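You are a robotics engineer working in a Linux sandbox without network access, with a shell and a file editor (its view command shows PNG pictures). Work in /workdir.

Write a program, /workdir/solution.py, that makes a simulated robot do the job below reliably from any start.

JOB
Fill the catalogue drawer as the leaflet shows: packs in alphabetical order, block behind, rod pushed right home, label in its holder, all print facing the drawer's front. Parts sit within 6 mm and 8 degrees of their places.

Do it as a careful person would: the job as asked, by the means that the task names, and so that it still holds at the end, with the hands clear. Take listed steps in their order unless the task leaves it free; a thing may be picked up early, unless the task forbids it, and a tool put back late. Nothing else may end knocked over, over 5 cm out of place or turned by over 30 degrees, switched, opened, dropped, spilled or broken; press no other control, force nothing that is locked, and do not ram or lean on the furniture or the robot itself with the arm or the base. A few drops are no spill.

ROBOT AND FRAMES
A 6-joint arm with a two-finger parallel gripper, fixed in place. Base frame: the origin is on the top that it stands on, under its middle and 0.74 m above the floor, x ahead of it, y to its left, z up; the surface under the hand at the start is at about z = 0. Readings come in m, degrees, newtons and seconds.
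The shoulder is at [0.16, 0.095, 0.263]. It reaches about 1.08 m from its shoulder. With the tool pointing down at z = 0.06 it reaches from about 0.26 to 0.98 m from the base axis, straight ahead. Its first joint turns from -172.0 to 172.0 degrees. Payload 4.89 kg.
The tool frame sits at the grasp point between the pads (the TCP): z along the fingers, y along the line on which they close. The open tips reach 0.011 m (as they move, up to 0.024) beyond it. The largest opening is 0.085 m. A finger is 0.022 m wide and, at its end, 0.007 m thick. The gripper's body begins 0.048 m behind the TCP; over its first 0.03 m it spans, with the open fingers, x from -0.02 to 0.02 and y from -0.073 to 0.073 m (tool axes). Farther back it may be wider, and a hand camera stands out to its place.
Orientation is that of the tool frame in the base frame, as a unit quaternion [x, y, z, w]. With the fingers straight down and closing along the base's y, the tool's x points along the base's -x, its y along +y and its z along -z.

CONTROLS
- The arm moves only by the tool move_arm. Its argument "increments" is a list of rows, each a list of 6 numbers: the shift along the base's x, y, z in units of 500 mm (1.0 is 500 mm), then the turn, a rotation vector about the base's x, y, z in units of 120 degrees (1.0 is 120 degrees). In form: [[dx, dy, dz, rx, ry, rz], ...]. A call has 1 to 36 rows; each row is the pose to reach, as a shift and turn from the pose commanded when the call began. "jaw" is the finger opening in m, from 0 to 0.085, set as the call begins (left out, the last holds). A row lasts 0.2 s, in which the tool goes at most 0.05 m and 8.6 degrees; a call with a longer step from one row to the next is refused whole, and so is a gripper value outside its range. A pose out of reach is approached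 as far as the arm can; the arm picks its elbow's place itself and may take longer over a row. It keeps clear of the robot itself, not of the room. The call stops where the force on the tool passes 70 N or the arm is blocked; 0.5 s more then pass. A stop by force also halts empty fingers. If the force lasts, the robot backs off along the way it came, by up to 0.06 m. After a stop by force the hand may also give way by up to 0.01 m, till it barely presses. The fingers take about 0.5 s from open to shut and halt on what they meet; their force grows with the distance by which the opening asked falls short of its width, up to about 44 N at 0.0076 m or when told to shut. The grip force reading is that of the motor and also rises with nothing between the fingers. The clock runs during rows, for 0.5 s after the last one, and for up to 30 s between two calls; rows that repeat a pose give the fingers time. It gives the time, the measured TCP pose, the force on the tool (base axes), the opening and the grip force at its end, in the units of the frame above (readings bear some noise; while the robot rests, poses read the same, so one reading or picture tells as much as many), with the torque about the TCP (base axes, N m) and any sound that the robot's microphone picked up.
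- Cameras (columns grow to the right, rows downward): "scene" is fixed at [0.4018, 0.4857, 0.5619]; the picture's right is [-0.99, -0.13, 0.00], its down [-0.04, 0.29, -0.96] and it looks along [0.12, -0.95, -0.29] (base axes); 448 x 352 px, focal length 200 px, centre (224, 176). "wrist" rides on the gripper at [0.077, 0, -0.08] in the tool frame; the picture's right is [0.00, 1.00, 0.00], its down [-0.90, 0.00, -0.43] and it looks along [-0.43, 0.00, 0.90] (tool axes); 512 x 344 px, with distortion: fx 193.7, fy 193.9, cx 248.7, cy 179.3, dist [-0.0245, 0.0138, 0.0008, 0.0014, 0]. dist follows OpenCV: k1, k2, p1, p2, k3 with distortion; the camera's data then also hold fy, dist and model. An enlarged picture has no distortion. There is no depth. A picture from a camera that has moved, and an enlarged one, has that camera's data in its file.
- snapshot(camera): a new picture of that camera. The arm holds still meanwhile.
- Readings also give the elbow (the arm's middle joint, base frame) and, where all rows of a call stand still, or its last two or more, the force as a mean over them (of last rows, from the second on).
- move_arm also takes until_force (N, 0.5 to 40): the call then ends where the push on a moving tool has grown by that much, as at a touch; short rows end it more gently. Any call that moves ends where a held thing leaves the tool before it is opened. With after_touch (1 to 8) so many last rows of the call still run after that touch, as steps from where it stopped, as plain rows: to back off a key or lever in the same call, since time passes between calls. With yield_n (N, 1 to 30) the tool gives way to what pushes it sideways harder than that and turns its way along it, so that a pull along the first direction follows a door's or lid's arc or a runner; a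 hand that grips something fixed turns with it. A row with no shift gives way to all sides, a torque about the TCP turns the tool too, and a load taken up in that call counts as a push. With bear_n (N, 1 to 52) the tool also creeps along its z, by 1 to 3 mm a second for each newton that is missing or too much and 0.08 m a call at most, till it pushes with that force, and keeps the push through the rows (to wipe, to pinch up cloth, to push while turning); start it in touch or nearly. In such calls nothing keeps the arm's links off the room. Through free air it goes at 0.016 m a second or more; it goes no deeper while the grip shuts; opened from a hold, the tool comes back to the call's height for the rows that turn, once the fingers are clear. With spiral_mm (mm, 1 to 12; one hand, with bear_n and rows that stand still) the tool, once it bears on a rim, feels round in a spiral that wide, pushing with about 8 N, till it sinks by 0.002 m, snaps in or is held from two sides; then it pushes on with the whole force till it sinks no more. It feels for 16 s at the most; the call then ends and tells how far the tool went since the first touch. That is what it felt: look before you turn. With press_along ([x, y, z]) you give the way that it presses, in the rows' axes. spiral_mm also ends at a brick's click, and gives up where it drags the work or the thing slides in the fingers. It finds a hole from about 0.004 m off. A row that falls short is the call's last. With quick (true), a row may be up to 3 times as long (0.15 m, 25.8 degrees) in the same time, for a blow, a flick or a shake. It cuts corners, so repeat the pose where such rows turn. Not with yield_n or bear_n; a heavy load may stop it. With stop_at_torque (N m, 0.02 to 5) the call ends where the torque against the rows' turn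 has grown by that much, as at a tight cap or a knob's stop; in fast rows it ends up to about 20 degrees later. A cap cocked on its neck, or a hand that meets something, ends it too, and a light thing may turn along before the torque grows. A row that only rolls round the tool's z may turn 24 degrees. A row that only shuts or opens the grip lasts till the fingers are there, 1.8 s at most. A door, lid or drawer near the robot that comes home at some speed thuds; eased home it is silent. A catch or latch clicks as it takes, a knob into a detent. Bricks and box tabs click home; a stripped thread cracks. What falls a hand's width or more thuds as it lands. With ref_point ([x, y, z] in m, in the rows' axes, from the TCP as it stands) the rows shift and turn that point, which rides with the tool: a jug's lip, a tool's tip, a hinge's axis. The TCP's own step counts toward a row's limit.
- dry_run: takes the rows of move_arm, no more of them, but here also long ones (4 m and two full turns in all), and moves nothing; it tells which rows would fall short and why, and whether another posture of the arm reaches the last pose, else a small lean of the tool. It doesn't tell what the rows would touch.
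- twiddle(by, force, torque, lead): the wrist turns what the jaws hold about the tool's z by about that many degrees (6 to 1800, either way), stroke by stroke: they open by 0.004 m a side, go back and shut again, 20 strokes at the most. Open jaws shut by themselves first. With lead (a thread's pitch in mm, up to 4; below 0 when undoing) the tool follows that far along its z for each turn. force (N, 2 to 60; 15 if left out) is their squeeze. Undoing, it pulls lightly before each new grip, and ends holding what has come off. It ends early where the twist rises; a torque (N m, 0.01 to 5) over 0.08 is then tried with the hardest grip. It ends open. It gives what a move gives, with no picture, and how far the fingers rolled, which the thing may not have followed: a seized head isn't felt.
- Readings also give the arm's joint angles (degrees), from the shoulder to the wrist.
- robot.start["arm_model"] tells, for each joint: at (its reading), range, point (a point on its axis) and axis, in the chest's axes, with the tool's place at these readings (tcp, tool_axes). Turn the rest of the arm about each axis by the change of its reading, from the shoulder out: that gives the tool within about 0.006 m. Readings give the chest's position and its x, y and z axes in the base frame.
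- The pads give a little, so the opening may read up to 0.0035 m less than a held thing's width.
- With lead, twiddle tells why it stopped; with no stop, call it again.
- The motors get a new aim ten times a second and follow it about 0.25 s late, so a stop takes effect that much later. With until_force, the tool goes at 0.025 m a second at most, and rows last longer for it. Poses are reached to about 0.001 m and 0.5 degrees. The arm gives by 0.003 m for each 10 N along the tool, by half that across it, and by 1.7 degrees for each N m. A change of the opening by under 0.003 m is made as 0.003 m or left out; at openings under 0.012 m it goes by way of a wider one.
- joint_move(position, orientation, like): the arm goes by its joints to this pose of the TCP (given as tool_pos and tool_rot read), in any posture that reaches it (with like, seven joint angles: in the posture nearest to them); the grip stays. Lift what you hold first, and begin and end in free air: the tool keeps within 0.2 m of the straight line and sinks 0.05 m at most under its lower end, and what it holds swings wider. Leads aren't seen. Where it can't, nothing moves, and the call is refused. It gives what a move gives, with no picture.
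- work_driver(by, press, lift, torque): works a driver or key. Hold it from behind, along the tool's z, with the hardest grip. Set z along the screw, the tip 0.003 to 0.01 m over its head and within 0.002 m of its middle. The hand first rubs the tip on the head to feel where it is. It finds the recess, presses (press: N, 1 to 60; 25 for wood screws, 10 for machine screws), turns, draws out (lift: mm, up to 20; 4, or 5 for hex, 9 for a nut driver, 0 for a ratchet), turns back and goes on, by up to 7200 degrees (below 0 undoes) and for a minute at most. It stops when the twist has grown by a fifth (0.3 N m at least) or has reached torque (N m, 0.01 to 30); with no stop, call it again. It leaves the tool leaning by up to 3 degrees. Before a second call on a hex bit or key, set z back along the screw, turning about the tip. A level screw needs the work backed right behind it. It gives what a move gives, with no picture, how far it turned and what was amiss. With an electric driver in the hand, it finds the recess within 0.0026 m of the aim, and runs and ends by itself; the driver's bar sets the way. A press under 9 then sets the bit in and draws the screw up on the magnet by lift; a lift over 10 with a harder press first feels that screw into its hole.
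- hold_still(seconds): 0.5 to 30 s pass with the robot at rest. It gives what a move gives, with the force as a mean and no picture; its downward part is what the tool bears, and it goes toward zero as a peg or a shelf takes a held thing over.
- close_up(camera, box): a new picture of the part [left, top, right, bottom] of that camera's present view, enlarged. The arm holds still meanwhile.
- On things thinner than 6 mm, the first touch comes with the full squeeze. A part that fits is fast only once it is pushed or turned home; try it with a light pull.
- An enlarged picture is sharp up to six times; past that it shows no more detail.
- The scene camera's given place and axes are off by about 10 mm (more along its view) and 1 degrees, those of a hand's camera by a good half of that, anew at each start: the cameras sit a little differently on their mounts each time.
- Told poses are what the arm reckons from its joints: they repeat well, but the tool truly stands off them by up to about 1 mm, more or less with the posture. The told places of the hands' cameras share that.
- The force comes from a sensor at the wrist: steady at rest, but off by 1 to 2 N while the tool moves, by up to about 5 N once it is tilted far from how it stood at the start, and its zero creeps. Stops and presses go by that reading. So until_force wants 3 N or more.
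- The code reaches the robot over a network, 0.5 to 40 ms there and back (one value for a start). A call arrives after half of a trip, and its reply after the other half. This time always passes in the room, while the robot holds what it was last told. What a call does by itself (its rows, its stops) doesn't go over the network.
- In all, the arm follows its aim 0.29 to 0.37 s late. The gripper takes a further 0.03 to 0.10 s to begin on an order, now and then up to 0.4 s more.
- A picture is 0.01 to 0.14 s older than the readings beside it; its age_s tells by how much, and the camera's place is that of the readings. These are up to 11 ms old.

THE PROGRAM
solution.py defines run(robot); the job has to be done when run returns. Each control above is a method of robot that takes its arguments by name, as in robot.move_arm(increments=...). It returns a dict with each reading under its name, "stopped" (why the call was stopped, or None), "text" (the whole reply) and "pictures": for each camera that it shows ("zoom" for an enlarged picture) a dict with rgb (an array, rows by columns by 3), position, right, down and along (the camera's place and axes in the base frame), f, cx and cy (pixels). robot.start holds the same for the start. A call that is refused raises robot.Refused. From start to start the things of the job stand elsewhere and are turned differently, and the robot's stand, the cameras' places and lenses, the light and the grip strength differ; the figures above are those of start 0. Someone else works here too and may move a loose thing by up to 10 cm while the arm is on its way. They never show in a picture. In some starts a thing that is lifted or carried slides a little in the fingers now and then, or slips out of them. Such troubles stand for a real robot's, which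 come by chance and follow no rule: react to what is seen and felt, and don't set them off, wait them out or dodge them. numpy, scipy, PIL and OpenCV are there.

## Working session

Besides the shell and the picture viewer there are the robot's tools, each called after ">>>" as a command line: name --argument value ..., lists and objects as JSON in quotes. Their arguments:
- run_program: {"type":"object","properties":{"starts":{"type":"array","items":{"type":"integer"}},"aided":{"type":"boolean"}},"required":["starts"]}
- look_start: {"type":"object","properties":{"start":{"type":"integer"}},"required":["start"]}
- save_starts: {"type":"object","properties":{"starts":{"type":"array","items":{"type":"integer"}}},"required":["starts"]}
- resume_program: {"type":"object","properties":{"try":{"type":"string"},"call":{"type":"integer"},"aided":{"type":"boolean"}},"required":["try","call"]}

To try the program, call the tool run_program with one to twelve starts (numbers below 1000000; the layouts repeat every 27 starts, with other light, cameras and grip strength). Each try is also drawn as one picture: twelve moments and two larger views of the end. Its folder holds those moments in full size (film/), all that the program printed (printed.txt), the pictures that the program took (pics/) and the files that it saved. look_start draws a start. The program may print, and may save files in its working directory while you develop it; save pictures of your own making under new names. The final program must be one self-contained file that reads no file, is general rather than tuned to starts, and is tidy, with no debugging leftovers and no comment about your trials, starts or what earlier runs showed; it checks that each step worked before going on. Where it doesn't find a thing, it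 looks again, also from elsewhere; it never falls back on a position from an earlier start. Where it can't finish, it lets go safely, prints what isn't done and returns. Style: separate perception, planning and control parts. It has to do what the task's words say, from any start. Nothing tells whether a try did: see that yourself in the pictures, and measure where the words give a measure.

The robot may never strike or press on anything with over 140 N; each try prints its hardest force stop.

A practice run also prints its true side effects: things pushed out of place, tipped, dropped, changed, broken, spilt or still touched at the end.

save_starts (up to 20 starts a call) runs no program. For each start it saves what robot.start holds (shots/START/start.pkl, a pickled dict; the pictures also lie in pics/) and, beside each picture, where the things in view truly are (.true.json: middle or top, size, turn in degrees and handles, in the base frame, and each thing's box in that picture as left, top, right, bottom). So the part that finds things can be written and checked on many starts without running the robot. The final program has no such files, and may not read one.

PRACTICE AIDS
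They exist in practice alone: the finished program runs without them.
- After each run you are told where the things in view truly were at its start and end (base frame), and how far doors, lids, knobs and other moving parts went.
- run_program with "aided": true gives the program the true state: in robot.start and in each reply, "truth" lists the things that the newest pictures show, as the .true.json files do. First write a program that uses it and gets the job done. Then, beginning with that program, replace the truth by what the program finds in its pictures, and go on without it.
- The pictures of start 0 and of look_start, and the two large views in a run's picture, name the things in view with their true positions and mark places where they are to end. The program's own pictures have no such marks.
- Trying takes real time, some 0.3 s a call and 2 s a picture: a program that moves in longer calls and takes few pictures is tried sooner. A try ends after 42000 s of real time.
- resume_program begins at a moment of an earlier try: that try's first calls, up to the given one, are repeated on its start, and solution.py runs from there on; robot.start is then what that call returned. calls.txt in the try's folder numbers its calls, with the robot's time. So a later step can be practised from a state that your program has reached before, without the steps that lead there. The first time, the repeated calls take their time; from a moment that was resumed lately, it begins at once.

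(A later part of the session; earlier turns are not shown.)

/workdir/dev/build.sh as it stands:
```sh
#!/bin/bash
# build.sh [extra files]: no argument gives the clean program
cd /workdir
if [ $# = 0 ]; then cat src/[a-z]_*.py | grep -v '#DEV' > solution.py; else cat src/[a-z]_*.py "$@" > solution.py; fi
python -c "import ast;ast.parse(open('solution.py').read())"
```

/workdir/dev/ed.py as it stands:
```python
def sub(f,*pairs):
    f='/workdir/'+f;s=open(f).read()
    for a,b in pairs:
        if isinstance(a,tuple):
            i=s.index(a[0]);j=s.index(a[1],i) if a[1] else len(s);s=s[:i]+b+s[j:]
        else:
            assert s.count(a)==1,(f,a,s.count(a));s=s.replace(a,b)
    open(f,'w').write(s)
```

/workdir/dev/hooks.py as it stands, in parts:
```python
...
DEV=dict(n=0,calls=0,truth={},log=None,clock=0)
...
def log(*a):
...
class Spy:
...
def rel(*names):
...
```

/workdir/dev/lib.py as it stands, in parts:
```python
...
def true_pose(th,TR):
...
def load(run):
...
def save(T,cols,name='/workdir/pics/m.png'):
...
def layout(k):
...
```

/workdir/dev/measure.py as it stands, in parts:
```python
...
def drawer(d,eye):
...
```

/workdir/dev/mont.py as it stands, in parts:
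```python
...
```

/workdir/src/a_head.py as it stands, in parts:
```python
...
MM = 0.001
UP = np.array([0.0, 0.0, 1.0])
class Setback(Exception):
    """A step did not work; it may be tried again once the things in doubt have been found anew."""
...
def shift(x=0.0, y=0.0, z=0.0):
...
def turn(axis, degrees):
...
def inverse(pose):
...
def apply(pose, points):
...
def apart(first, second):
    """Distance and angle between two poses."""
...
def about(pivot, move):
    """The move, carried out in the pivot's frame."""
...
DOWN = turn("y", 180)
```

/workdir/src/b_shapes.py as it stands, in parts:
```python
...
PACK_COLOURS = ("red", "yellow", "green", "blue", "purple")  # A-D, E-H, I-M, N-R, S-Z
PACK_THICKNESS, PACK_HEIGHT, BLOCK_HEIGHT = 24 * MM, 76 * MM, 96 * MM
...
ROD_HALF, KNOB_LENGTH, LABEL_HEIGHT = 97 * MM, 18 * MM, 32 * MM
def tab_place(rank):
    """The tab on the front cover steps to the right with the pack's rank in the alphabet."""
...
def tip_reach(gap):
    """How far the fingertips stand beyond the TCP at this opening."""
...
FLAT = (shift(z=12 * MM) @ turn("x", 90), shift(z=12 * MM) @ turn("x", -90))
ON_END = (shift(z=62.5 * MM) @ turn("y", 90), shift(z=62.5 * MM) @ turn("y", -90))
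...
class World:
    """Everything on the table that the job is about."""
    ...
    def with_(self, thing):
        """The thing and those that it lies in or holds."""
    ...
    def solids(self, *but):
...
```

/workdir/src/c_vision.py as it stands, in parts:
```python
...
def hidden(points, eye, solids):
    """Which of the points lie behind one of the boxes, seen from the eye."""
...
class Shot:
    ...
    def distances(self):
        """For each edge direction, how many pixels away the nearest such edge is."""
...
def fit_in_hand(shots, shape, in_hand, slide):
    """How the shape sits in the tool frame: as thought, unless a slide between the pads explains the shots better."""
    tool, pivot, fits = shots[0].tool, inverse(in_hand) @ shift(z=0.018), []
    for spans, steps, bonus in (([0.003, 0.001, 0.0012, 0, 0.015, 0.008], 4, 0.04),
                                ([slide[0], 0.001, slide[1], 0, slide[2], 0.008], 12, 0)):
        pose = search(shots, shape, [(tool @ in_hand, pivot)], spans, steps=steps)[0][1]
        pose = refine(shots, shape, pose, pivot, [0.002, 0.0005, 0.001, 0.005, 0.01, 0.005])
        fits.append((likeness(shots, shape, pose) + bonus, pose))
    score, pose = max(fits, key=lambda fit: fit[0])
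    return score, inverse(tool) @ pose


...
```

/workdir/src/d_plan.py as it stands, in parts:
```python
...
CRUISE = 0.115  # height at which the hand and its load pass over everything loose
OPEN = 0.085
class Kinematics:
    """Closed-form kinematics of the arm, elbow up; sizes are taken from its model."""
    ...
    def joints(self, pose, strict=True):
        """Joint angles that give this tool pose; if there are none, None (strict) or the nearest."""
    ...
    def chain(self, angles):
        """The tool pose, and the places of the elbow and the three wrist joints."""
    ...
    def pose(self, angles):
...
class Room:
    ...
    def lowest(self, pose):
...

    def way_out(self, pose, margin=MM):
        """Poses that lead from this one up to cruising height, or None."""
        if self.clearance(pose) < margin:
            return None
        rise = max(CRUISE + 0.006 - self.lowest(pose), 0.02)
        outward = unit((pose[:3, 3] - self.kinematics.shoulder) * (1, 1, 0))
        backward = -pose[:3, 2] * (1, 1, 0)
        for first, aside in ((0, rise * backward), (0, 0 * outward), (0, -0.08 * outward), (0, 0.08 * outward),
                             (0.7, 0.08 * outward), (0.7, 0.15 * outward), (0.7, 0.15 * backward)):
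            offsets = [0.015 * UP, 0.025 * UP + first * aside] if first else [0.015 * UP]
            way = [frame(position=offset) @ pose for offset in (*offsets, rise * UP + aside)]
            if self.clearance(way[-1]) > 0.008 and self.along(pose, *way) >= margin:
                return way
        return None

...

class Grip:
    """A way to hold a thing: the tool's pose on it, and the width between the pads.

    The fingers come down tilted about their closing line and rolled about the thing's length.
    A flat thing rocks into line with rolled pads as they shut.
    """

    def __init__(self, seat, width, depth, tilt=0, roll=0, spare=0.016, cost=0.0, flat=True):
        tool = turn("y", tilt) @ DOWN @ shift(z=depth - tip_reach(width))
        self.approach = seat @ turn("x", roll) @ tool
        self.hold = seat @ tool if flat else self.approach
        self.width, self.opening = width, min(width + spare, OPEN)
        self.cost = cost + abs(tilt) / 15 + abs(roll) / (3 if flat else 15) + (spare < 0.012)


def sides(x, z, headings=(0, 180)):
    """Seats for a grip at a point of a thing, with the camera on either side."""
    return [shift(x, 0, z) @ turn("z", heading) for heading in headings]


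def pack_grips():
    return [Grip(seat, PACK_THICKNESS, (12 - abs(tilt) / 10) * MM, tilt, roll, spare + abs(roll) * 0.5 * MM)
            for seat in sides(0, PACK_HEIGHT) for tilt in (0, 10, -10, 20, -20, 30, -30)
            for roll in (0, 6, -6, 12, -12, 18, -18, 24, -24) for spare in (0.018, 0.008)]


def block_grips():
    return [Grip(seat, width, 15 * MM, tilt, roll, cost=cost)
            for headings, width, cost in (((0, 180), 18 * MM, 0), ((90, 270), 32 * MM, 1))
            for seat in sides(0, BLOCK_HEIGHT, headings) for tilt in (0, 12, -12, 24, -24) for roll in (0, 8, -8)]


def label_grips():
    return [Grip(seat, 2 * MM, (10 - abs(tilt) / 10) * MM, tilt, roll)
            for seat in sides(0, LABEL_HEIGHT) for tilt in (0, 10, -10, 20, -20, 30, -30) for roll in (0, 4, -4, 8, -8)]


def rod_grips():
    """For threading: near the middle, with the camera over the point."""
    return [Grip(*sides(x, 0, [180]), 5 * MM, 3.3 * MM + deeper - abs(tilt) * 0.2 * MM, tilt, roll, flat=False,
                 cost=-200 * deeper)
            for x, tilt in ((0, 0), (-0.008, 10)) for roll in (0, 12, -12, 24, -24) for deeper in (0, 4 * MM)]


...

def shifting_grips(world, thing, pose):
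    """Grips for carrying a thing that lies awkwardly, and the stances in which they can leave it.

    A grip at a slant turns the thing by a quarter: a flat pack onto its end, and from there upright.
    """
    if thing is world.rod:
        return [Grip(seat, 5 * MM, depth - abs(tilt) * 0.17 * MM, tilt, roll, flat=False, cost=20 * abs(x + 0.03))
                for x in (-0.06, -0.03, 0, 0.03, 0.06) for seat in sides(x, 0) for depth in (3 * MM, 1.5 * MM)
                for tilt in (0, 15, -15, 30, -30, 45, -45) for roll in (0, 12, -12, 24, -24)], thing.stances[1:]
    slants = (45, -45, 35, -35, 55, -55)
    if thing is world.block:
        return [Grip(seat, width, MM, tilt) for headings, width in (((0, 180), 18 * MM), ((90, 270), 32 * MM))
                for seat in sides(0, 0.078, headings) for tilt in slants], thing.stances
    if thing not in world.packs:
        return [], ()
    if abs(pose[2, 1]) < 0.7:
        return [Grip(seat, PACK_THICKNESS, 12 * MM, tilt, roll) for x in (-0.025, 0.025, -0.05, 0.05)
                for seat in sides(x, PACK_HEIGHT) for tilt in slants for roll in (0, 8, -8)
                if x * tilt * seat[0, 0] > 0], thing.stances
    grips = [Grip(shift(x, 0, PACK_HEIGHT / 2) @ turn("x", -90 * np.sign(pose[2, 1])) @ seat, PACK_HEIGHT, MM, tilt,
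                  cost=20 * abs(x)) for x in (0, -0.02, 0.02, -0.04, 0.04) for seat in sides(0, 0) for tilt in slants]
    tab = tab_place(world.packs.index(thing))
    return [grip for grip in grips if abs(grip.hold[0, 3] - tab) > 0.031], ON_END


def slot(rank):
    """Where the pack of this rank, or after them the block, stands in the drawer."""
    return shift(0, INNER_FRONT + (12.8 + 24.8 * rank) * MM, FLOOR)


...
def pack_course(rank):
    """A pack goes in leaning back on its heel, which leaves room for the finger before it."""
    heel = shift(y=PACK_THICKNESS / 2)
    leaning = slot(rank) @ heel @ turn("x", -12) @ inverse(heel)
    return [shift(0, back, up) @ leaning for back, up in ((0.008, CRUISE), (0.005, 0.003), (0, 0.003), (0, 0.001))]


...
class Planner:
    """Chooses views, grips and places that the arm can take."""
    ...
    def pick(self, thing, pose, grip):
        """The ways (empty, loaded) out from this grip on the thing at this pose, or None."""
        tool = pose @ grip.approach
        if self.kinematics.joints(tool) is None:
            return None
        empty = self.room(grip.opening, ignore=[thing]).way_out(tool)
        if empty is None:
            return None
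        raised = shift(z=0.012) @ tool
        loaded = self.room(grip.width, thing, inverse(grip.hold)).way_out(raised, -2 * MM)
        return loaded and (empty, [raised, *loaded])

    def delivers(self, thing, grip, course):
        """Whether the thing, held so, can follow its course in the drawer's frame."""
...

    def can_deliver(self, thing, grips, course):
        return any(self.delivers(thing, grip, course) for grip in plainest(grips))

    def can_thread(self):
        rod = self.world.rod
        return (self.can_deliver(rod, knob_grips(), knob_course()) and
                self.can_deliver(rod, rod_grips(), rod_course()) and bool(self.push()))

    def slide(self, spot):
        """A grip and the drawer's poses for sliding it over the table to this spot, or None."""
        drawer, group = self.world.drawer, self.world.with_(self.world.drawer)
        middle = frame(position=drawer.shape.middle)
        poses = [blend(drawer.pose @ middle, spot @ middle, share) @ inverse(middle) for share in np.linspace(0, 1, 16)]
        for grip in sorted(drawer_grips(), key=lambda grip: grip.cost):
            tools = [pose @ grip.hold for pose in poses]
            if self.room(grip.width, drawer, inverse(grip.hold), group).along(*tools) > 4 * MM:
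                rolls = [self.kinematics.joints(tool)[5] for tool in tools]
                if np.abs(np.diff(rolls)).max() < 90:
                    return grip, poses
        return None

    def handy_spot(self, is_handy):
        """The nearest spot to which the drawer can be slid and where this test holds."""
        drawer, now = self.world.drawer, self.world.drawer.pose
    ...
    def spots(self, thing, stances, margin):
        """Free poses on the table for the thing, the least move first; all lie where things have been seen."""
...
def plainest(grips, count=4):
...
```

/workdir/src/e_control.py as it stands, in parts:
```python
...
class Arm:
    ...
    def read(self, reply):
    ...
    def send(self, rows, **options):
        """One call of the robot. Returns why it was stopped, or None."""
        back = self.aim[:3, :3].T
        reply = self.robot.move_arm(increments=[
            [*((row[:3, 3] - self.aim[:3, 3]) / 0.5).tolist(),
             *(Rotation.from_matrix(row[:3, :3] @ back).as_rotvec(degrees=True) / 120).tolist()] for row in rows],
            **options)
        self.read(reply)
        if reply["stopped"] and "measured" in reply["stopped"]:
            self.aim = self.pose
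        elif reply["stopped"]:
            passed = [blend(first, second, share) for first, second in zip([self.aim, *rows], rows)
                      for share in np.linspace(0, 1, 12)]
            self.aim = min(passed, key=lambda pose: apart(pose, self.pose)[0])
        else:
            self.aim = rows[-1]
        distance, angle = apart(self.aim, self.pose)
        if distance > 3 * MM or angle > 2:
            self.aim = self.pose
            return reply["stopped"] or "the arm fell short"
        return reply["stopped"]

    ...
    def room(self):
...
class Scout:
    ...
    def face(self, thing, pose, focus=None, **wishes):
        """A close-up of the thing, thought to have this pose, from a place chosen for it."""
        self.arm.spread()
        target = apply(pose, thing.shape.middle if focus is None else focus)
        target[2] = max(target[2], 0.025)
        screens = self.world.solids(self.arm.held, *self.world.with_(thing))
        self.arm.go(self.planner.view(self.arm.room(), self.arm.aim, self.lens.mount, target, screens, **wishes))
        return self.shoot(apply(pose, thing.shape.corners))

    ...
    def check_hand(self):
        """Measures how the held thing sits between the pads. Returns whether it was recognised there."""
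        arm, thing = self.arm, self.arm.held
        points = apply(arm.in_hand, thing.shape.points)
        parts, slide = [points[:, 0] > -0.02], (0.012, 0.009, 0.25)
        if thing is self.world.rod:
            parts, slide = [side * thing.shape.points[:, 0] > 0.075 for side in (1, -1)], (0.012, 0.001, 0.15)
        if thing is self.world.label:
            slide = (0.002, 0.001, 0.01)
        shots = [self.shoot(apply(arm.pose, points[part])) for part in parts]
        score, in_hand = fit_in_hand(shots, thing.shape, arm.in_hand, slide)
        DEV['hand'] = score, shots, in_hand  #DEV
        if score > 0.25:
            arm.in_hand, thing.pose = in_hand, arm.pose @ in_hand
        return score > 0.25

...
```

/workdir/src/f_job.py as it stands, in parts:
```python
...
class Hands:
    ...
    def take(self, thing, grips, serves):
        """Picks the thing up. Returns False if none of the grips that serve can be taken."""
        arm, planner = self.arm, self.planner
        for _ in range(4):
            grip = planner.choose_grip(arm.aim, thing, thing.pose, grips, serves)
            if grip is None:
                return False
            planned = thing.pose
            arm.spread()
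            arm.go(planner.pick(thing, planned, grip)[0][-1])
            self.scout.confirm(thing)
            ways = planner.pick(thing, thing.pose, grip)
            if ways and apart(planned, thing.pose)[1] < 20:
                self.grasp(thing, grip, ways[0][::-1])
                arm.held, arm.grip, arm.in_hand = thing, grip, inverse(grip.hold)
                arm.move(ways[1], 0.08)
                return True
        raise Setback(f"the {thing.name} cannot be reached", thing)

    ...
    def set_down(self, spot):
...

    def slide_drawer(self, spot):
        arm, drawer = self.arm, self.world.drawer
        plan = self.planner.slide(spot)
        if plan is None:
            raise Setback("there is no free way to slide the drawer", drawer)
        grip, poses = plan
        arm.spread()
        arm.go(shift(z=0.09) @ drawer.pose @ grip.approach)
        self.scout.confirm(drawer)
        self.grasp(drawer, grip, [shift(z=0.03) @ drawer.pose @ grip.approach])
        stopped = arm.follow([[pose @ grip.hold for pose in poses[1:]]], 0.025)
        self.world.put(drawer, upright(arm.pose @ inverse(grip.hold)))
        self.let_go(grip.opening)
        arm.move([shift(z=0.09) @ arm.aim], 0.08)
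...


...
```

```bash
cd /workdir && python - <<'E'
exec(open('dev/ed.py').read())
sub('src/e_control.py',("        screens = self.world.solids(self.arm.held, *self.world.with_(thing))\n","""        screens = [solid for solid in self.world.solids(self.arm.held, *self.world.with_(thing))
                   if not hidden(target[None], target + MM * UP, [solid])[0]]
"""))
E
cat > dev/x_main.py <<'E'
_run=run
def guard(f):
    import traceback
    t0=time.time()
    try: f()
    except Exception as e: log(traceback.format_exc());print('CRASH',repr(e))
    log('END real',round(time.time()-t0),'cpu',round(time.process_time()),rel(*[c+' pack' for c in PACK_COLOURS],'block','rod','label'))
def run(robot): guard(lambda:_run(Spy(robot)))
E
dev/build.sh dev/hooks.py dev/x_main.py
cat > /tmp/a.py <<'E'
exec(open('/workdir/dev/lib.py').read())
def setup(k):
    st=pickle.load(open(f'/workdir/shots/{k}/start.pkl','rb'));TR=layout(k);W=World();P=Planner(W,Kinematics(st))
    for t in W.things[:-1]: t.pose=true_pose(t,TR)
    for r,t in enumerate([*W.packs,W.block]): t.pose=W.drawer.pose@slot(r);W.filed.append(t)
    return W,P
def parts(R,pose):
    K=R.kinematics;a=K.joints(pose)
    if a is None: return 'ik',K.joints(pose,False).round()
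    e,f,s,t=K.chain(a)[1];links=np.vstack([np.linspace(e,f,7),s,t]);h,r=apply(pose,R.balls[:,:3]),R.balls[:,3];u=np.linspace(K.shoulder,e,8)+s-f
    return (np.array([(R.distances(h)-r).min(),(np.linalg.norm(h[:,None]-u,axis=2).min(1)-r-.08).min(),R.distances(np.vstack([links,u[4:]])).min()-.078,(h[:,2]-r)[:R.fingers].min()])*1000).round(),a.round()
W,P=setup(12);K=P.kinematics;print(K.offset,K.wrist,K.hand,K.shoulder,K.low,K.high)
R=P.room(.021,ignore=[W.rod])
for x in (0,.03,.06):
  for h in (0,180):
    for tilt,roll in ((0,0),(30,0),(-30,0),(0,20),(0,-20)):
        g=Grip(*sides(x,0,[h]),.005,.002-abs(tilt)*.00017,tilt,roll,flat=False);print(x,h,tilt,roll,*parts(R,W.rod.pose@g.approach),bool(R.way_out(W.rod.pose@g.approach)))
W,P=setup(14);R=P.room(.024,ignore=W.with_(W.drawer))
for g in plainest(pack_grips()): print(*parts(R,W.drawer.pose@pack_course(4)[0]@g.hold),*parts(R,W.drawer.pose@pack_course(4)[-1]@g.hold))
E
python /tmp/a.py
```

```text
0.13399125000000003 0.09995775000000004 0.24199057999999993 [0.06 0.   0.26] [-168.  -93.   14.  -64.   20. -173.] [168. 110. 162. 271. 160. 173.]
0 0 0 0 ik [ -85.   67.  179.  247.   91. -139.] False
0 0 30 0 ik [-41.  51. 169. 223. 122. -96.] False
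0 0 -30 0 ik [-108.   12.  165.  149.   82. -164.] False
0 0 0 20 [ 24. 113.  -8.  -3.] [ -68.   16.  159.  159.  102. -120.] False
0 0 0 -20 ik [-135. -158.  167.    7.   70.  171.] False
0 180 0 0 ik [-85.  67. 179. 247.  91.  41.] False
0 180 30 0 ik [-108.   12.  165.  149.   82.   16.] False
0 180 -30 0 ik [-41.  51. 169. 223. 122.  84.] False
0 180 0 20 ik [-135. -158.  167.    7.   70.   -9.] False
0 180 0 -20 [ 24. 113.  -8.  -3.] [-68.  16. 159. 159. 102.  60.] False
0.03 0 0 0 ik [ -76.   68.  179.  248.   91. -130.] False
0.03 0 30 0 ik [-32.  39. 166. 203. 122. -85.] False
0.03 0 -30 0 ik [-105.   12.  168.  153.   80. -161.] False
0.03 0 0 20 [ 41. 108. -14.  -4.] [ -62.   15.  159.  157.  100. -114.] False
0.03 0 0 -20 ik [-118. -165.  167.    6.   70. -171.] False
0.03 180 0 0 ik [-76.  68. 179. 248.  91.  50.] False
0.03 180 30 0 ik [-105.   12.  168.  153.   80.   19.] False
0.03 180 -30 0 ik [-32.  39. 166. 203. 122.  95.] False
0.03 180 0 20 ik [-118. -165.  167.    6.   70.    9.] False
0.03 180 0 -20 [ 41. 108. -14.  -4.] [-62.  15. 159. 157. 100.  66.] False
0.06 0 0 0 ik [ -66.   51.  177.  229.   92. -120.] False
0.06 0 30 0 ik [-24.  32. 163. 187. 121. -75.] False
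0.06 0 -30 0 ik [-101.   14.  171.  159.   79. -158.] False
0.06 0 0 20 [ 58. 106. -16.  -5.] [ -55.   15.  159.  155.   98. -108.] False
0.06 0 0 -20 ik [-102. -171.  166.    6.   73. -154.] False
0.06 180 0 0 ik [-66.  51. 177. 229.  92.  60.] False
0.06 180 30 0 ik [-101.   14.  171.  159.   79.   22.] False
0.06 180 -30 0 ik [-24.  32. 163. 187. 121. 105.] False
0.06 180 0 20 ik [-102. -171.  166.    6.   73.   26.] False
0.06 180 0 -20 [ 21. 106. -16.  -5.] [-55.  15. 159. 155.  98.  72.] False
[123.  91.  -4. 182.] [ 21. -32. 152. 132.  92. -80.] ik [ 21.   1. 162. 176.  92. -81.]
[123.  91.  -4. 182.] [ 21. -32. 152. 132.  92. 100.] ik [ 21.   1. 162. 176.  92.  99.]
[126. 120. -26. 181.] [ 32. -25. 149. 132. 104. -69.] [ 84. 134.  -9.  67.] [ 31.   4. 157. 169. 103. -70.]
[109.  58.  17. 181.] [  8. -41. 155. 126.  79. -93.] ik [  8.  -2. 167. 176.  79. -93.]
```

>>> run_program --starts '[3,7,8]' --aided true

```text
start 3: the program ran to its end; ended at 270 s after 135 calls; force stops 0; side effects: none; picture: runs/021_start3/film.png
truly, at the start (base frame, m): oak catalogue drawer middle [0.552, -0.314, 0.048], turned 23.0 degrees; red card pack middle [0.322, -0.293, 0.046], turned -135.0 degrees; yellow card pack middle [0.893, -0.103, 0.046], turned -149.0 degrees; green card pack middle [0.748, -0.428, 0.046], turned 21.0 degrees; blue card pack middle [0.669, -0.117, 0.046], turned 122.0 degrees; purple card pack middle [0.924, -0.442, 0.046], turned 76.0 degrees; follower block middle [0.794, -0.241, 0.048], turned 179.0 degrees; brass card rod middle [0.37, -0.124, 0.02], turned -99.0 degrees; drawer label middle [0.218, -0.274, 0.022], turned -173.0 degrees
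truly, at the end (base frame, m): oak catalogue drawer middle [0.552, -0.315, 0.048], turned 23.0 degrees; red card pack middle [0.571, -0.359, 0.052], turned 23.0 degrees; yellow card pack middle [0.562, -0.336, 0.052], turned 23.0 degrees; green card pack middle [0.552, -0.311, 0.052], turned 23.0 degrees; blue card pack middle [0.541, -0.289, 0.052], turned 23.0 degrees; purple card pack middle [0.528, -0.259, 0.052], turned 22.0 degrees; follower block middle [0.794, -0.241, 0.048], turned 179.0 degrees; brass card rod middle [0.37, -0.124, 0.02], turned -99.0 degrees; drawer label middle [0.218, -0.274, 0.022], turned -173.0 degrees; rod rest middle [0.37, -0.124, 0.012], turned 171.0 degrees; slotted label stand middle [0.218, -0.274, 0.007], turned -173.0 degrees; catalogue leaflet middle [0.475, -0.606, 0.133], turned 179.0 degrees
CRASH Setback('the purple pack cannot be picked up where it lies')

start 7: the program ran to its end; ended at 204 s after 97 calls; force stops 0; side effects: file pack is still touched; picture: runs/021_start7/film.png
truly, at the start (base frame, m): oak catalogue drawer middle [0.349, 0.441, 0.048], turned 69.0 degrees; red card pack middle [0.366, 0.258, 0.046], turned -158.0 degrees; yellow card pack middle [0.176, 0.914, 0.046], turned 127.0 degrees; green card pack middle [0.409, 0.701, 0.046], turned -55.0 degrees; blue card pack middle [0.163, 0.617, 0.046], turned 92.0 degrees; purple card pack middle [0.317, 0.876, 0.046], turned -118.0 degrees; follower block middle [0.23, 0.698, 0.048], turned 81.0 degrees; brass card rod middle [0.239, 0.171, 0.02], turned -9.0 degrees; drawer label middle [0.463, 0.189, 0.022], turned -82.0 degrees; catalogue leaflet middle [0.609, 0.467, 0.133], turned -90.0 degrees; slotted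 label stand middle [0.463, 0.189, 0.007], turned -82.0 degrees
truly, at the end (base frame, m): oak catalogue drawer middle [0.349, 0.44, 0.048], turned 69.0 degrees; red card pack middle [0.394, 0.424, 0.052], turned 69.0 degrees; yellow card pack middle [0.37, 0.432, 0.052], turned 69.0 degrees; green card pack middle [0.441, 0.576, 0.064], turned 113.0 degrees; blue card pack middle [0.163, 0.617, 0.046], turned 92.0 degrees; purple card pack middle [0.317, 0.876, 0.046], turned -118.0 degrees; follower block middle [0.23, 0.698, 0.048], turned 81.0 degrees; brass card rod middle [0.239, 0.171, 0.02], turned -9.0 degrees; drawer label middle [0.463, 0.189, 0.022], turned -82.0 degrees; catalogue leaflet middle [0.609, 0.467, 0.133], turned -90.0 degrees; slotted label stand middle [0.463, 0.189, 0.007], turned -82.0 degrees; rod rest middle [0.239, 0.171, 0.012], turned -99.0 degrees
CRASH Setback('the arm fell short')

start 8: the program ran to its end; ended at 300 s after 146 calls; force stops 0; side effects: none; picture: runs/021_start8/film.png
truly, at the start (base frame, m): oak catalogue drawer middle [0.57, -0.305, 0.048], turned -153.0 degrees; red card pack middle [0.261, -0.336, 0.046], turned -85.0 degrees; yellow card pack middle [0.801, -0.155, 0.046], turned 170.0 degrees; green card pack middle [0.776, -0.409, 0.046], turned -5.0 degrees; blue card pack middle [0.727, -0.098, 0.046], turned -177.0 degrees; purple card pack middle [0.924, -0.263, 0.046], turned 88.0 degrees; follower block middle [0.809, -0.294, 0.048], turned 145.0 degrees; brass card rod middle [0.208, -0.181, 0.02], turned -120.0 degrees; drawer label middle [0.142, -0.288, 0.022], turned 166.0 degrees
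truly, at the end (base frame, m): oak catalogue drawer middle [0.57, -0.305, 0.048], turned -153.0 degrees; red card pack middle [0.549, -0.263, 0.052], turned -153.0 degrees; yellow card pack middle [0.559, -0.285, 0.052], turned -153.0 degrees; green card pack middle [0.571, -0.306, 0.052], turned -153.0 degrees; blue card pack middle [0.581, -0.329, 0.052], turned -153.0 degrees; purple card pack middle [0.593, -0.352, 0.052], turned -153.0 degrees; follower block middle [0.737, -0.393, 0.012], turned 151.0 degrees; brass card rod middle [0.208, -0.181, 0.02], turned -120.0 degrees; drawer label middle [0.142, -0.288, 0.022], turned 166.0 degrees; catalogue leaflet middle [0.541, -0.594, 0.133], turned -179.0 degrees
CRASH Setback('the block cannot be picked up where it lies')
```

```bash
cd /workdir && cat > dev/l.sh <<'E'
#!/bin/bash
# l.sh run from-call to-call [pattern]
awk -v a=${2:-0} -v b=${3:-9999} '{n=substr($1,2)+0; if(n>=a&&n<=b)print}' /workdir/runs/$1/log.txt | grep -E "${4:-.}" | sed 's/the force on the tool changed.*got/touch/; s/; the commanded pose[^[]*//; s/  */ /g; s/\[ /[/g; s/stopped in //' | cut -c1-200
E
chmod +x dev/l.sh; dev/l.sh 021_start3 40 126 'hand|measure|SET|STOP|SOUND'; echo; dev/l.sh 021_start7 72; echo;  dev/l.sh 021_start8 125 140;  dev/l.sh 021_start8 0 125 'hand|measure|SET|STOP|SOUND'
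```

```text
[44 90] hand red pack 0.69 [-0.39 0.16 -0.21 -0.34 0.09 0.01] gap 0.0235 [562.8 -340.67 168.83] nom [563.25 -340.9 169.13] T[563. -341. 169.] y24.0 t12
[52 109] measure red pack 0.82 [0.42 -0.66 0. -0. -0. 0.12] R[0.3 29.8 52. ] y0.0 t0
[62 131] hand yellow pack 0.71 [0.28 0.02 -0.02 0.07 -0.06 0.21] gap 0.0235 [553.82 -319.05 168.83] nom [553.59 -319.11 168.84] T[554. -319. 169.] y24.0 t12
[70 149] measure yellow pack 0.71 [0.11 -0.69 -0.01 -0. -0. -0. ] R[1.4 55.4 52. ] y0.0 t0
[79 165] hand green pack 0.8 [-0.42 -0.21 -0.24 0. 0.18 0.19] gap 0.0235 [543.53 -296.43 169.17] nom [543.68 -296.08 169.36] T[543. -296. 169.] y23.0 t12
[87 183] measure green pack 0.72 [1.99 0.74 -0.01 -0. -0. 0.03] R[1.6 81.4 52. ] y0.0 t0
[96 202] hand blue pack 0.71 [-0.29 0.49 -0.56 0.37 -0.03 -0.13] gap 0.0235 [533.87 -273.6 169.1 ] nom [534.19 -273.54 169.68] T[534. -273. 169.] y23.0 t12
[104 220] measure blue pack 0.71 [1.07 0.15 0. -0. 0. -0.04] R[0. 105.9 52. ] y0.0 t0
[113 239] hand purple pack 0.45 [0.52 0.02 -2.38 0.34 0.04 0.01] gap 0.0248 [524.55 -250.39 166.96] nom [523.75 -249.93 169.24] T[523. -247. 167.] y23.0 t5
[121 257] measure purple pack 0.21 [0.65 5.4 -0.02 -0. -0. 3.15] R[-0.2 138.6 52. ] y-1.0 t0
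[121 257] SETBACK the purple pack does not stand in its place
[123 258] SETBACK the purple pack cannot be picked up where it lies
[125 260] SETBACK the purple pack cannot be picked up where it lies

[73 157] gripped green pack 0.0237 [-0.6 -0.4 -0.1]
[75 164] STOP row 15: the held thing left the tool[-0.1, 0.0, 0.3] [0.3496, 0.5132, 0.2182] 0.0
[75 164] SETBACK the green pack slipped out of the fingers
[79 174] accept green pack [0.75 0.71 0.71] [440.44 580.36 62.56] -157.1 [-1. 0. -0.] T[440. 581. 63.] y-125.0 t90
[81 182] accept green pack [0.72 0.59 0.55] [440.77 580.44 62.73] -58.3 [-1. -0. 0.] T[440. 581. 63.] y-125.0 t90
[82 184] SETBACK the arm fell short
[84 188] SETBACK the arm fell short
[86 189] accept green pack [0.74 0.61 0.56] [440.43 580.83 62.85] -57.1 [-1. -0. 0.] T[440. 581. 63.] y-124.0 t90
[87 191] SETBACK the arm fell short
[89 194] SETBACK the arm fell short
[91 196] accept green pack [0.75 0.62 0.57] [440.03 581.21 62.92] -54.8 [-1. -0. 0.] T[440. 581. 63.] y-123.0 t90
[92 197] SETBACK the arm fell short
[94 201] SETBACK the arm fell short
[96 202] accept green pack [0.75 0.61 0.57] [439.63 581.25 62.92] -51.3 [-1. -0. 0.] T[439. 581. 63.] y-123.0 t90
[97 204] SETBACK the arm fell short
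[97 204] Traceback (most recent call last):
[97 204] END real 158 cpu 36 R[1.2 30. 52. ] y0.0 t0 R[0.1 55.2 52. ] y0.0 t0 R[159.9 40.5 64. ] y44.0 t89 R[98.6 314.8 46. ] y23.0 t0 R[395.6 263.8 46. ] y173.0 t0 R[198.2 281.3 48. ] y12.0 t0 R[-290

[126 272] accept block [0.69] [809.18 -294.12 47.88] 145.3 T[809. -294. 48.] y145.0 t0
[129 279] gripped block 0.0179 [0.2 0.1 0.1]
[130 283] STOP row 14: the held thing left the tool[0.4, 0.2, -1.0] [0.8092, -0.2941, 0.2263] 0.0
[130 283] SOUND heard: thud
[130 283] SETBACK the block slipped out of the fingers
[134 289] accept block [0.75 0.46 0.21] [737.15 -392.77 12.15] -29.4 [-0. 1. -0.] T[737. -393. 12.] y151.0 t90
[134 289] SETBACK the block cannot be picked up where it lies
[136 291] accept block [0.77] [737.14 -392.74 12.29] -29.4 [-0. 1. -0.] T[737. -393. 12.] y151.0 t90
[136 291] SETBACK the block cannot be picked up where it lies
[138 293] accept block [0.78] [737.13 -392.71 12.42] -29.4 [-0. 1. -0.] T[737. -393. 12.] y151.0 t90
[138 293] SETBACK the block cannot be picked up where it lies
[140 295] accept block [0.77] [737.13 -392.72 12.53] -29.4 [-0. 1. -0.] T[737. -393. 12.] y151.0 t90
[140 295] SETBACK the block cannot be picked up where it lies
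[47 95] hand red pack 0.67 [0.06 -0.02 -0.71 0.04 0.07 -0.02] gap 0.0237 [556.66 -278.31 168.67] nom [556.85 -278.44 169.35] T[557. -278. 169.] y-153.0 t12
[55 113] measure red pack 0.79 [-0.22 -0.32 -0. -0. -0. -0.36] R[-0.4 30.7 52. ] y-1.0 t0
[64 132] hand yellow pack 0.61 [0.21 -0.19 0.64 -0.02 -0.39 -0.24] gap 0.0237 [567.07 -301.5 169.62] nom [566.99 -301.58 168.96] T[567. -302. 169.] y-154.0 t12
[72 150] measure yellow pack 0.73 [-0.05 -0.09 0. -0. -0. -0.1 ] R[0.7 54.9 52. ] y0.0 t0
[81 170] hand green pack 0.74 [-1.05 -0.43 -0.86 -0.27 0.38 -0.07] gap 0.0237 [579.63 -322.83 168.2 ] nom [579.14 -323.52 168.99] T[580. -323. 168.] y-153.0 t13
[89 189] measure green pack 0.78 [-0.82 -1.19 0. -0. -0. -0.06] R[-0.4 79. 52. ] y0.0 t0
[98 207] hand blue pack 0.56 [0.29 -0.47 -0.77 -0.09 -0.31 -0.03] gap 0.0237 [590.15 -345.35 168.73] nom [590.44 -345.82 169.39] T[590. -346. 169.] y-153.0 t12
[106 225] measure blue pack 0.69 [0.58 -0.8 0.01 -0. -0. 0.24] R[1.1 104.1 52. ] y0.0 t0
[116 249] hand purple pack 0.75 [0.11 0.03 -0.3 0.08 0.16 -0.16] gap 0.0237 [600.14 -368.16 169. ] nom [600.41 -368.13 169.29] T[601. -368. 170.] y-153.0 t12
[124 268] measure purple pack 0.68 [0.46 -0.17 0.04 0. 0. 0.24] R[0.8 130. 52. ] y0.0 t0
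 self.hands.fetch(thing, grips, course)
```

```bash
cd /workdir && dev/l.sh 021_start3 105 112; python dev/mont.py pics/m.png 3 0 0.45 runs/021_start3/v113_hand.jpg runs/021_start3/v121_in.jpg runs/021_start7/v079*.jpg runs/021_start7/v081*.jpg runs/021_start8/v134*.jpg; ls runs/021_start7/film; sed -n 80,86p runs/021_start7/calls.txt; grep -A22 Traceback runs/021_start7/log.txt | grep -v '\^' | tail -9;  python - <<'E'
from PIL import Image
import glob
m=Image.open('/workdir/pics/m.png');f=Image.open(sorted(glob.glob('/workdir/runs/021_start7/film/*'))[11]).resize((460,309));m.paste(f,(920,309));m.save('/workdir/pics/m.png')
E
```

```text
[106 224] accept purple pack [0.64 0.47] [923.89 -442.17 45.98] 75.7 T[924. -442. 46.] y76.0 t0
[109 232] gripped purple pack 0.0253 [-0.6 -0.9 3.7]
[112 239] accept drawer [0.62] [552.37 -314.5 48.84] 23.4 T[552. -315. 48.] y23.0 t0
00_0s.png
01_12s.png
02_40s.png
03_61s.png
04_75s.png
05_91s.png
06_113s.png
07_128s.png
08_144s.png
09_164s.png
10_184s.png
11_204s.png
80 182.0 s move_arm
81 182.0 s close_up
82 183.7 s move_arm
83 186.4 s move_arm
84 187.9 s move_arm
85 189.3 s move_arm
86 189.3 s close_up
    self.persist(functools.partial(self.stand_in_drawer, rank), thing)
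  File "solution.py", line 1909, in f
    r=old(s,*a,**k)
  File "solution.py", line 1851, in persist
    return step()
  File "solution.py", line 1705, in stand_in_drawer
    self.bring(thing, grips, course)
  File "solution.py", line 1695, in bring
    self.hands.fetch(thing, grips, course)
```

View /workdir/pics/m.png

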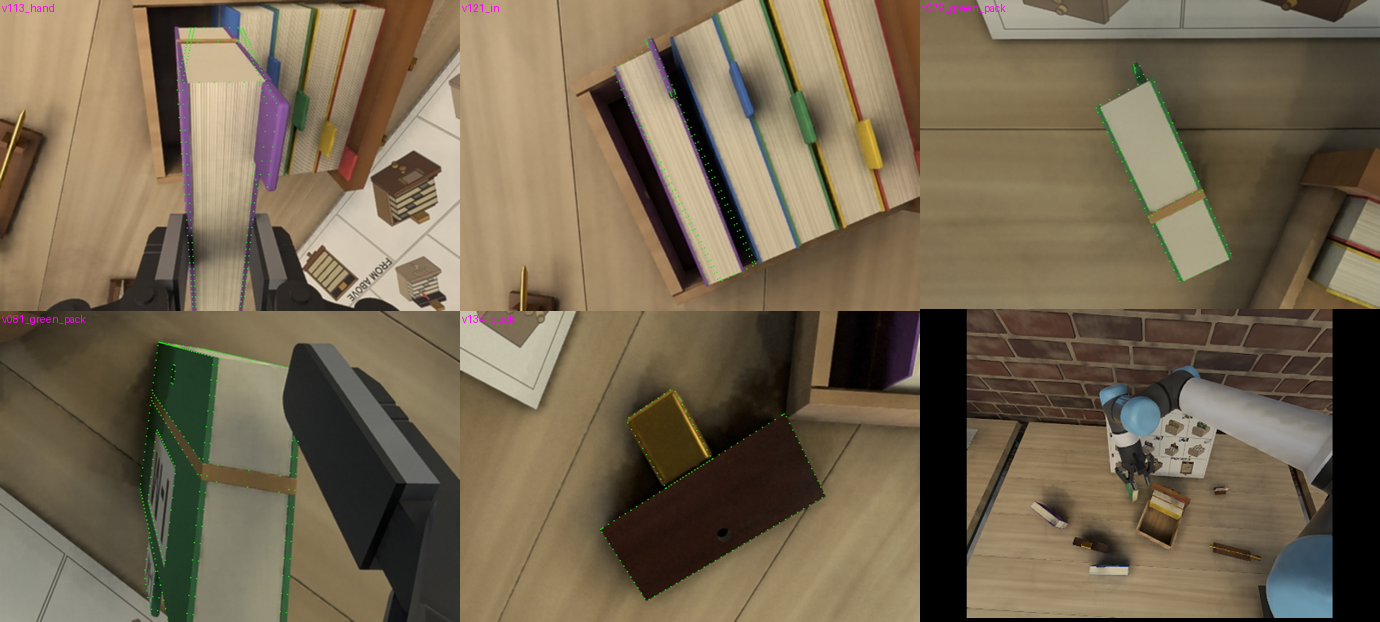

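```bash
cd /workdir && python - <<'E'
exec(open('dev/ed.py').read())
sub('src/d_plan.py',
(('class Grip:','def label_grips'),'''class Grip:
    """A way to hold a thing: the tool's pose on it, and the width between the pads.

    The fingers come down tilted about their closing line and rolled about the thing's length.
    A thing with a foot (y, z from the seat) rocks on it into line with rolled pads as they shut.
    """

    def __init__(self, seat, width, depth, tilt=0, roll=0, spare=0.016, cost=0.0, foot=None):
        level = seat @ turn("y", tilt) @ DOWN @ shift(z=depth - tip_reach(width))
        edge, below = foot or (0, 0)
        self.approach = about(seat @ shift(0, -np.sign(roll) * edge, -below), turn("x", roll)) @ level
        self.hold = level if foot else self.approach
        self.width, self.roll = width, roll
        self.opening = min(width + spare + 2 * below * np.sin(np.radians(abs(roll))), OPEN)
        self.cost = cost + abs(tilt) / 15 + abs(roll) / (3 if foot else 15) + (spare < 0.012)

    def is_steep(self, pose):
        """Whether the fingers point well down when the thing has this pose."""
        return (pose @ self.hold)[2, 2] < -0.48


def sides(x, z, headings=(0, 180)):
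    """Seats for a grip at a point of a thing, with the camera on either side."""
    return [shift(x, 0, z) @ turn("z", heading) for heading in headings]


def pack_grips():
    return [Grip(seat, PACK_THICKNESS, (12 - abs(tilt) / 10) * MM, tilt, roll, spare, foot=(0.012, PACK_HEIGHT))
            for seat in sides(0, PACK_HEIGHT) for tilt in (0, 10, -10, 20, -20, 30, -30)
            for roll in (0, 6, -6, 12, -12, 18, -18) for spare in (0.018, 0.008)]


def tab_grips(rank):
    return [Grip(shift(y=-10.9 * MM) @ seat, 2.3 * MM, (12 - abs(tilt) / 5) * MM, tilt, spare=0.005)
            for seat in sides(tab_place(rank), 92 * MM) for tilt in (0, 15, -15, 30, -30)]


def block_grips():
    return [Grip(seat, width, 15 * MM, tilt, roll, cost=cost, foot=(0.012, BLOCK_HEIGHT))
            for headings, width, cost, rolls in (((0, 180), 18 * MM, 0, (0, 8, -8)), ((90, 270), 32 * MM, 1, [0]))
            for seat in sides(0, BLOCK_HEIGHT, headings) for tilt in (0, 12, -12, 24, -24) for roll in rolls]


'''),
('(10 - abs(tilt) / 10) * MM, tilt, roll)','(10 - abs(tilt) / 10) * MM, tilt, roll, foot=(0, LABEL_HEIGHT))'),
('tilt, roll, flat=False,\n                 cost=-200 * deeper)','tilt, roll, cost=-200 * deeper)'),
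(('def shifting_grips','def slot('),'''def shifting_grips(world, thing):
    """Grips for carrying a thing that lies awkwardly. One at a slant can also turn it by a quarter."""
    slants = (0, 20, -20, 35, -35, 45, -45, 58, -58)
    if thing is world.rod:
        return [Grip(seat, 5 * MM, depth * MM - 11 * MM * np.tan(np.radians(abs(tilt))), tilt, roll, spare,
                     cost=20 * abs(x + 0.03) - depth / 2)
                for x in (-0.06, -0.03, 0, 0.03) for seat in sides(x, 0) for depth in (3, 5, 7) for tilt in slants
                for roll, spare in ((0, 0.016), (10, 0.007), (-10, 0.007), (24, 0.016), (-24, 0.016))]
    if thing is world.block:
        return [Grip(seat, width, MM, tilt, cost=-abs(tilt) / 15 + abs(abs(tilt) - 45) / 30)
                for headings, width in (((0, 180), 18 * MM), ((90, 270), 32 * MM))
                for seat in sides(0, 0.08, headings) for tilt in (*slants, 75, -75, 90, -90, 110, -110)]
    if thing not in world.packs:
        return []
    grips, middle = [], shift(z=PACK_HEIGHT / 2)
    for angle, aside, seat in itertools.product(range(0, 360, 15), (0, -0.03, 0.03), sides(0, 0)):
        ray = turn("y", angle) @ shift(x=aside)
        inside = apply(ray, np.outer(np.arange(75) * MM, UP))
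        reach = np.flatnonzero((np.abs(inside) < (0.0625, 1, PACK_HEIGHT / 2)).all(1))[-1] * MM
        grips.append(Grip(middle @ ray @ shift(z=reach) @ seat, PACK_THICKNESS, 0.02, cost=20 * abs(aside)))
    for x, face, seat, tilt in itertools.product((0, -0.02, 0.02, -0.045, 0.045), (90, -90), sides(0, 0), slants):
        grip = Grip(shift(x) @ middle @ turn("x", face) @ seat, PACK_HEIGHT, MM, tilt, cost=20 * abs(x))
        if abs(grip.hold[0, 3] - tab_place(world.packs.index(thing))) > 0.031:
            grips.append(grip)
    return grips


'''),
('''    heel = shift(y=PACK_THICKNESS / 2)
    leaning = slot(rank) @ heel @ turn("x", -12) @ inverse(heel)
    return [shift(0, back, up) @ leaning for back, up in ((0.008, CRUISE), (0.005, 0.003), (0, 0.003), (0, 0.001))]''',
'''    leaning, room = slot(rank) @ about(shift(y=PACK_THICKNESS / 2), turn("x", -12)), (17 - 3 * rank) * MM
    return [shift(0, back, up) @ leaning for back, up in ((room + 0.003, CRUISE), (room, 0.003), (0, 0.003), (0, 0.001))]'''),
('''    def way_out(self, pose, margin=MM):''','''    def way_out(self, pose, margin=MM, height=CRUISE):'''),
('rise = max(CRUISE + 0.006 - self.lowest(pose), 0.02)','rise = max(height + 0.006 - self.lowest(pose), 0.02)'),
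('''        empty = self.room(grip.opening, ignore=[thing]).way_out(tool)
        if empty is None:
''','''        now, thing.pose = thing.pose, pose
        room, thing.pose = self.room(grip.opening), now
        empty = room.way_out(tool, height=max(CRUISE, apply(pose, thing.shape.corners)[:, 2].max() + 0.02))
        if empty is None:
'''),
('''    def can_deliver(self, thing, grips, course):
        return any(self.delivers(thing, grip, course) for grip in plainest(grips))
''','''    def can_deliver(self, thing, grips, course):
        return any(self.delivers(thing, grip, course) for grip in plainest(grips, 12) if not grip.roll)

    def detour(self, thing, serving):
        """Grips and a spot that bring the thing a step nearer to being taken with a serving grip, or None."""
        grips, onward = shifting_grips(self.world, thing), serving
        takeable = functools.cache(lambda grip: self.pick(thing, thing.pose, grip))

        def steepest(choice, *poses):
            steep = [grip for grip in choice if all(grip.is_steep(pose) for pose in poses)]
            return sorted(steep, key=lambda grip: grip.cost + 8 * max((pose @ grip.hold)[2, 2] for pose in poses))

        for stances in (thing.stances[-1:], ON_END, FLAT) if thing.fallen else (thing.stances[-1:],):
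            for stance in stances:
                usable = list(itertools.islice(filter(takeable, steepest(grips, thing.pose, stance)), 6))
                next_grips = steepest(onward, stance)[:6]
                for spot in itertools.islice(self.spots(thing, [stance], 0.035), 2500 if usable else 0):
                    fitting = [grip for grip in usable if self.pick(thing, spot, grip)]
                    if fitting and any(self.pick(thing, spot, grip) for grip in next_grips):
                        return fitting, spot
            onward = [grip for grip in grips if any((pose @ grip.hold)[2, 2] < -0.7 for pose in thing.stances + stances)]
        return None
'''))
sub('src/f_job.py',(('        arm, planner = self.arm, self.planner\n        serving','    def slide_drawer'),'''        serves = functools.cache(lambda grip: self.planner.delivers(thing, grip, course))
        for _ in range(5):
            if self.take(thing, [grip for grip in grips if grip.is_steep(thing.pose)], serves):
                return
            detour = self.planner.detour(thing, list(filter(serves, plainest(grips, 12))))
            if detour is None:
                break
            fitting, spot = detour
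            if self.take(thing, fitting, bool):
                self.set_down(spot)
        raise Setback(f"the {thing.name} cannot be picked up where it lies", thing)

'''))
sub('src/c_vision.py',("                                ([slide[0], 0.001, slide[1], 0, slide[2], 0.008], 12, 0)):","""                                ([0.002, 0.001, slide[1] / 2, slide[3], 0, 0], 6, 0),
                                ([slide[0], 0.001, slide[1], 0, slide[2], 0.008], 12, 0)):"""))
sub('src/e_control.py',('(0.012, 0.009, 0.25)','(0.012, 0.009, 0.25, 0.15)'),('(0.012, 0.001, 0.15)','(0.012, 0.001, 0.15, 0)'),('(0.002, 0.001, 0.01)','(0.002, 0.001, 0.01, 0)'),
('''        if distance > 3 * MM or angle > 2:
''','''        if distance > 3 * MM or angle > 2:
            log('SHORT', round(distance, 4), round(angle, 1), self.planner.kinematics.joints(self.aim, False), reply['joint angles'], reply['text'][:300].replace(chr(10), '|'))  #DEV
'''))
s=open('dev/t_plan.py').read();i=s.index('        sg,stn');j=s.index('    for r,t in')
open('dev/t_plan.py','w').write(s[:i]+'''        d=P.detour(t,[q for q in plainest(g,12) if P.delivers(t,q,c)])
        return f'shift({d[0][0].cost:.1f},{apart(d[1],t.pose)[0]:.2f},{np.degrees(np.arccos(-d[0][0].hold[2,2])):.0f},r{d[0][0].roll})' if d else 'NONE'
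'''+s[j:])
E
(python dev/t_plan.py 0 2 > /tmp/p0 2>&1 & python dev/t_plan.py 1 2 > /tmp/p1 2>&1; wait); sort -n /tmp/p0 /tmp/p1 | grep -E 'shift|NO|Error'
```

```text
1 0 0 0 0 1 0 rod:NONE label:? 6s
5 2 0 0 0 0 0 rod:NONE label:0 6s
6 0 0 0 0 0 0 rod:NONE label:0 6s
8 0 0 0 0 0 0 rod:shift(-1.2,0.06,20,r0) label:0 1s
12 0 0 0 0 0 0 slide[  0.  -0. -45.] rod:shift(2.7,0.09,45,r0) label:0 3s
14 0 0 1 1 NODELIV 2 slide[-0. -0. 60.] rod:NONE label:? 4s
15 0 1 0 0 1 0 rod:NONE label:0 6s
17 0 0 0 0 0 0 rod:shift(-1.6,0.11,20,r0) label:0 1s
18 0 0 0 0 1 0 slide[  0.  -0. -45.] rod:NONE label:0 7s
20 0 0 0 0 4 0 slide[  0.  -0. -15.] rod:NONE label:0 7s
24 0 0 0 0 1 0 slide[-0. -0. 15.] rod:NONE label:0 5s
```

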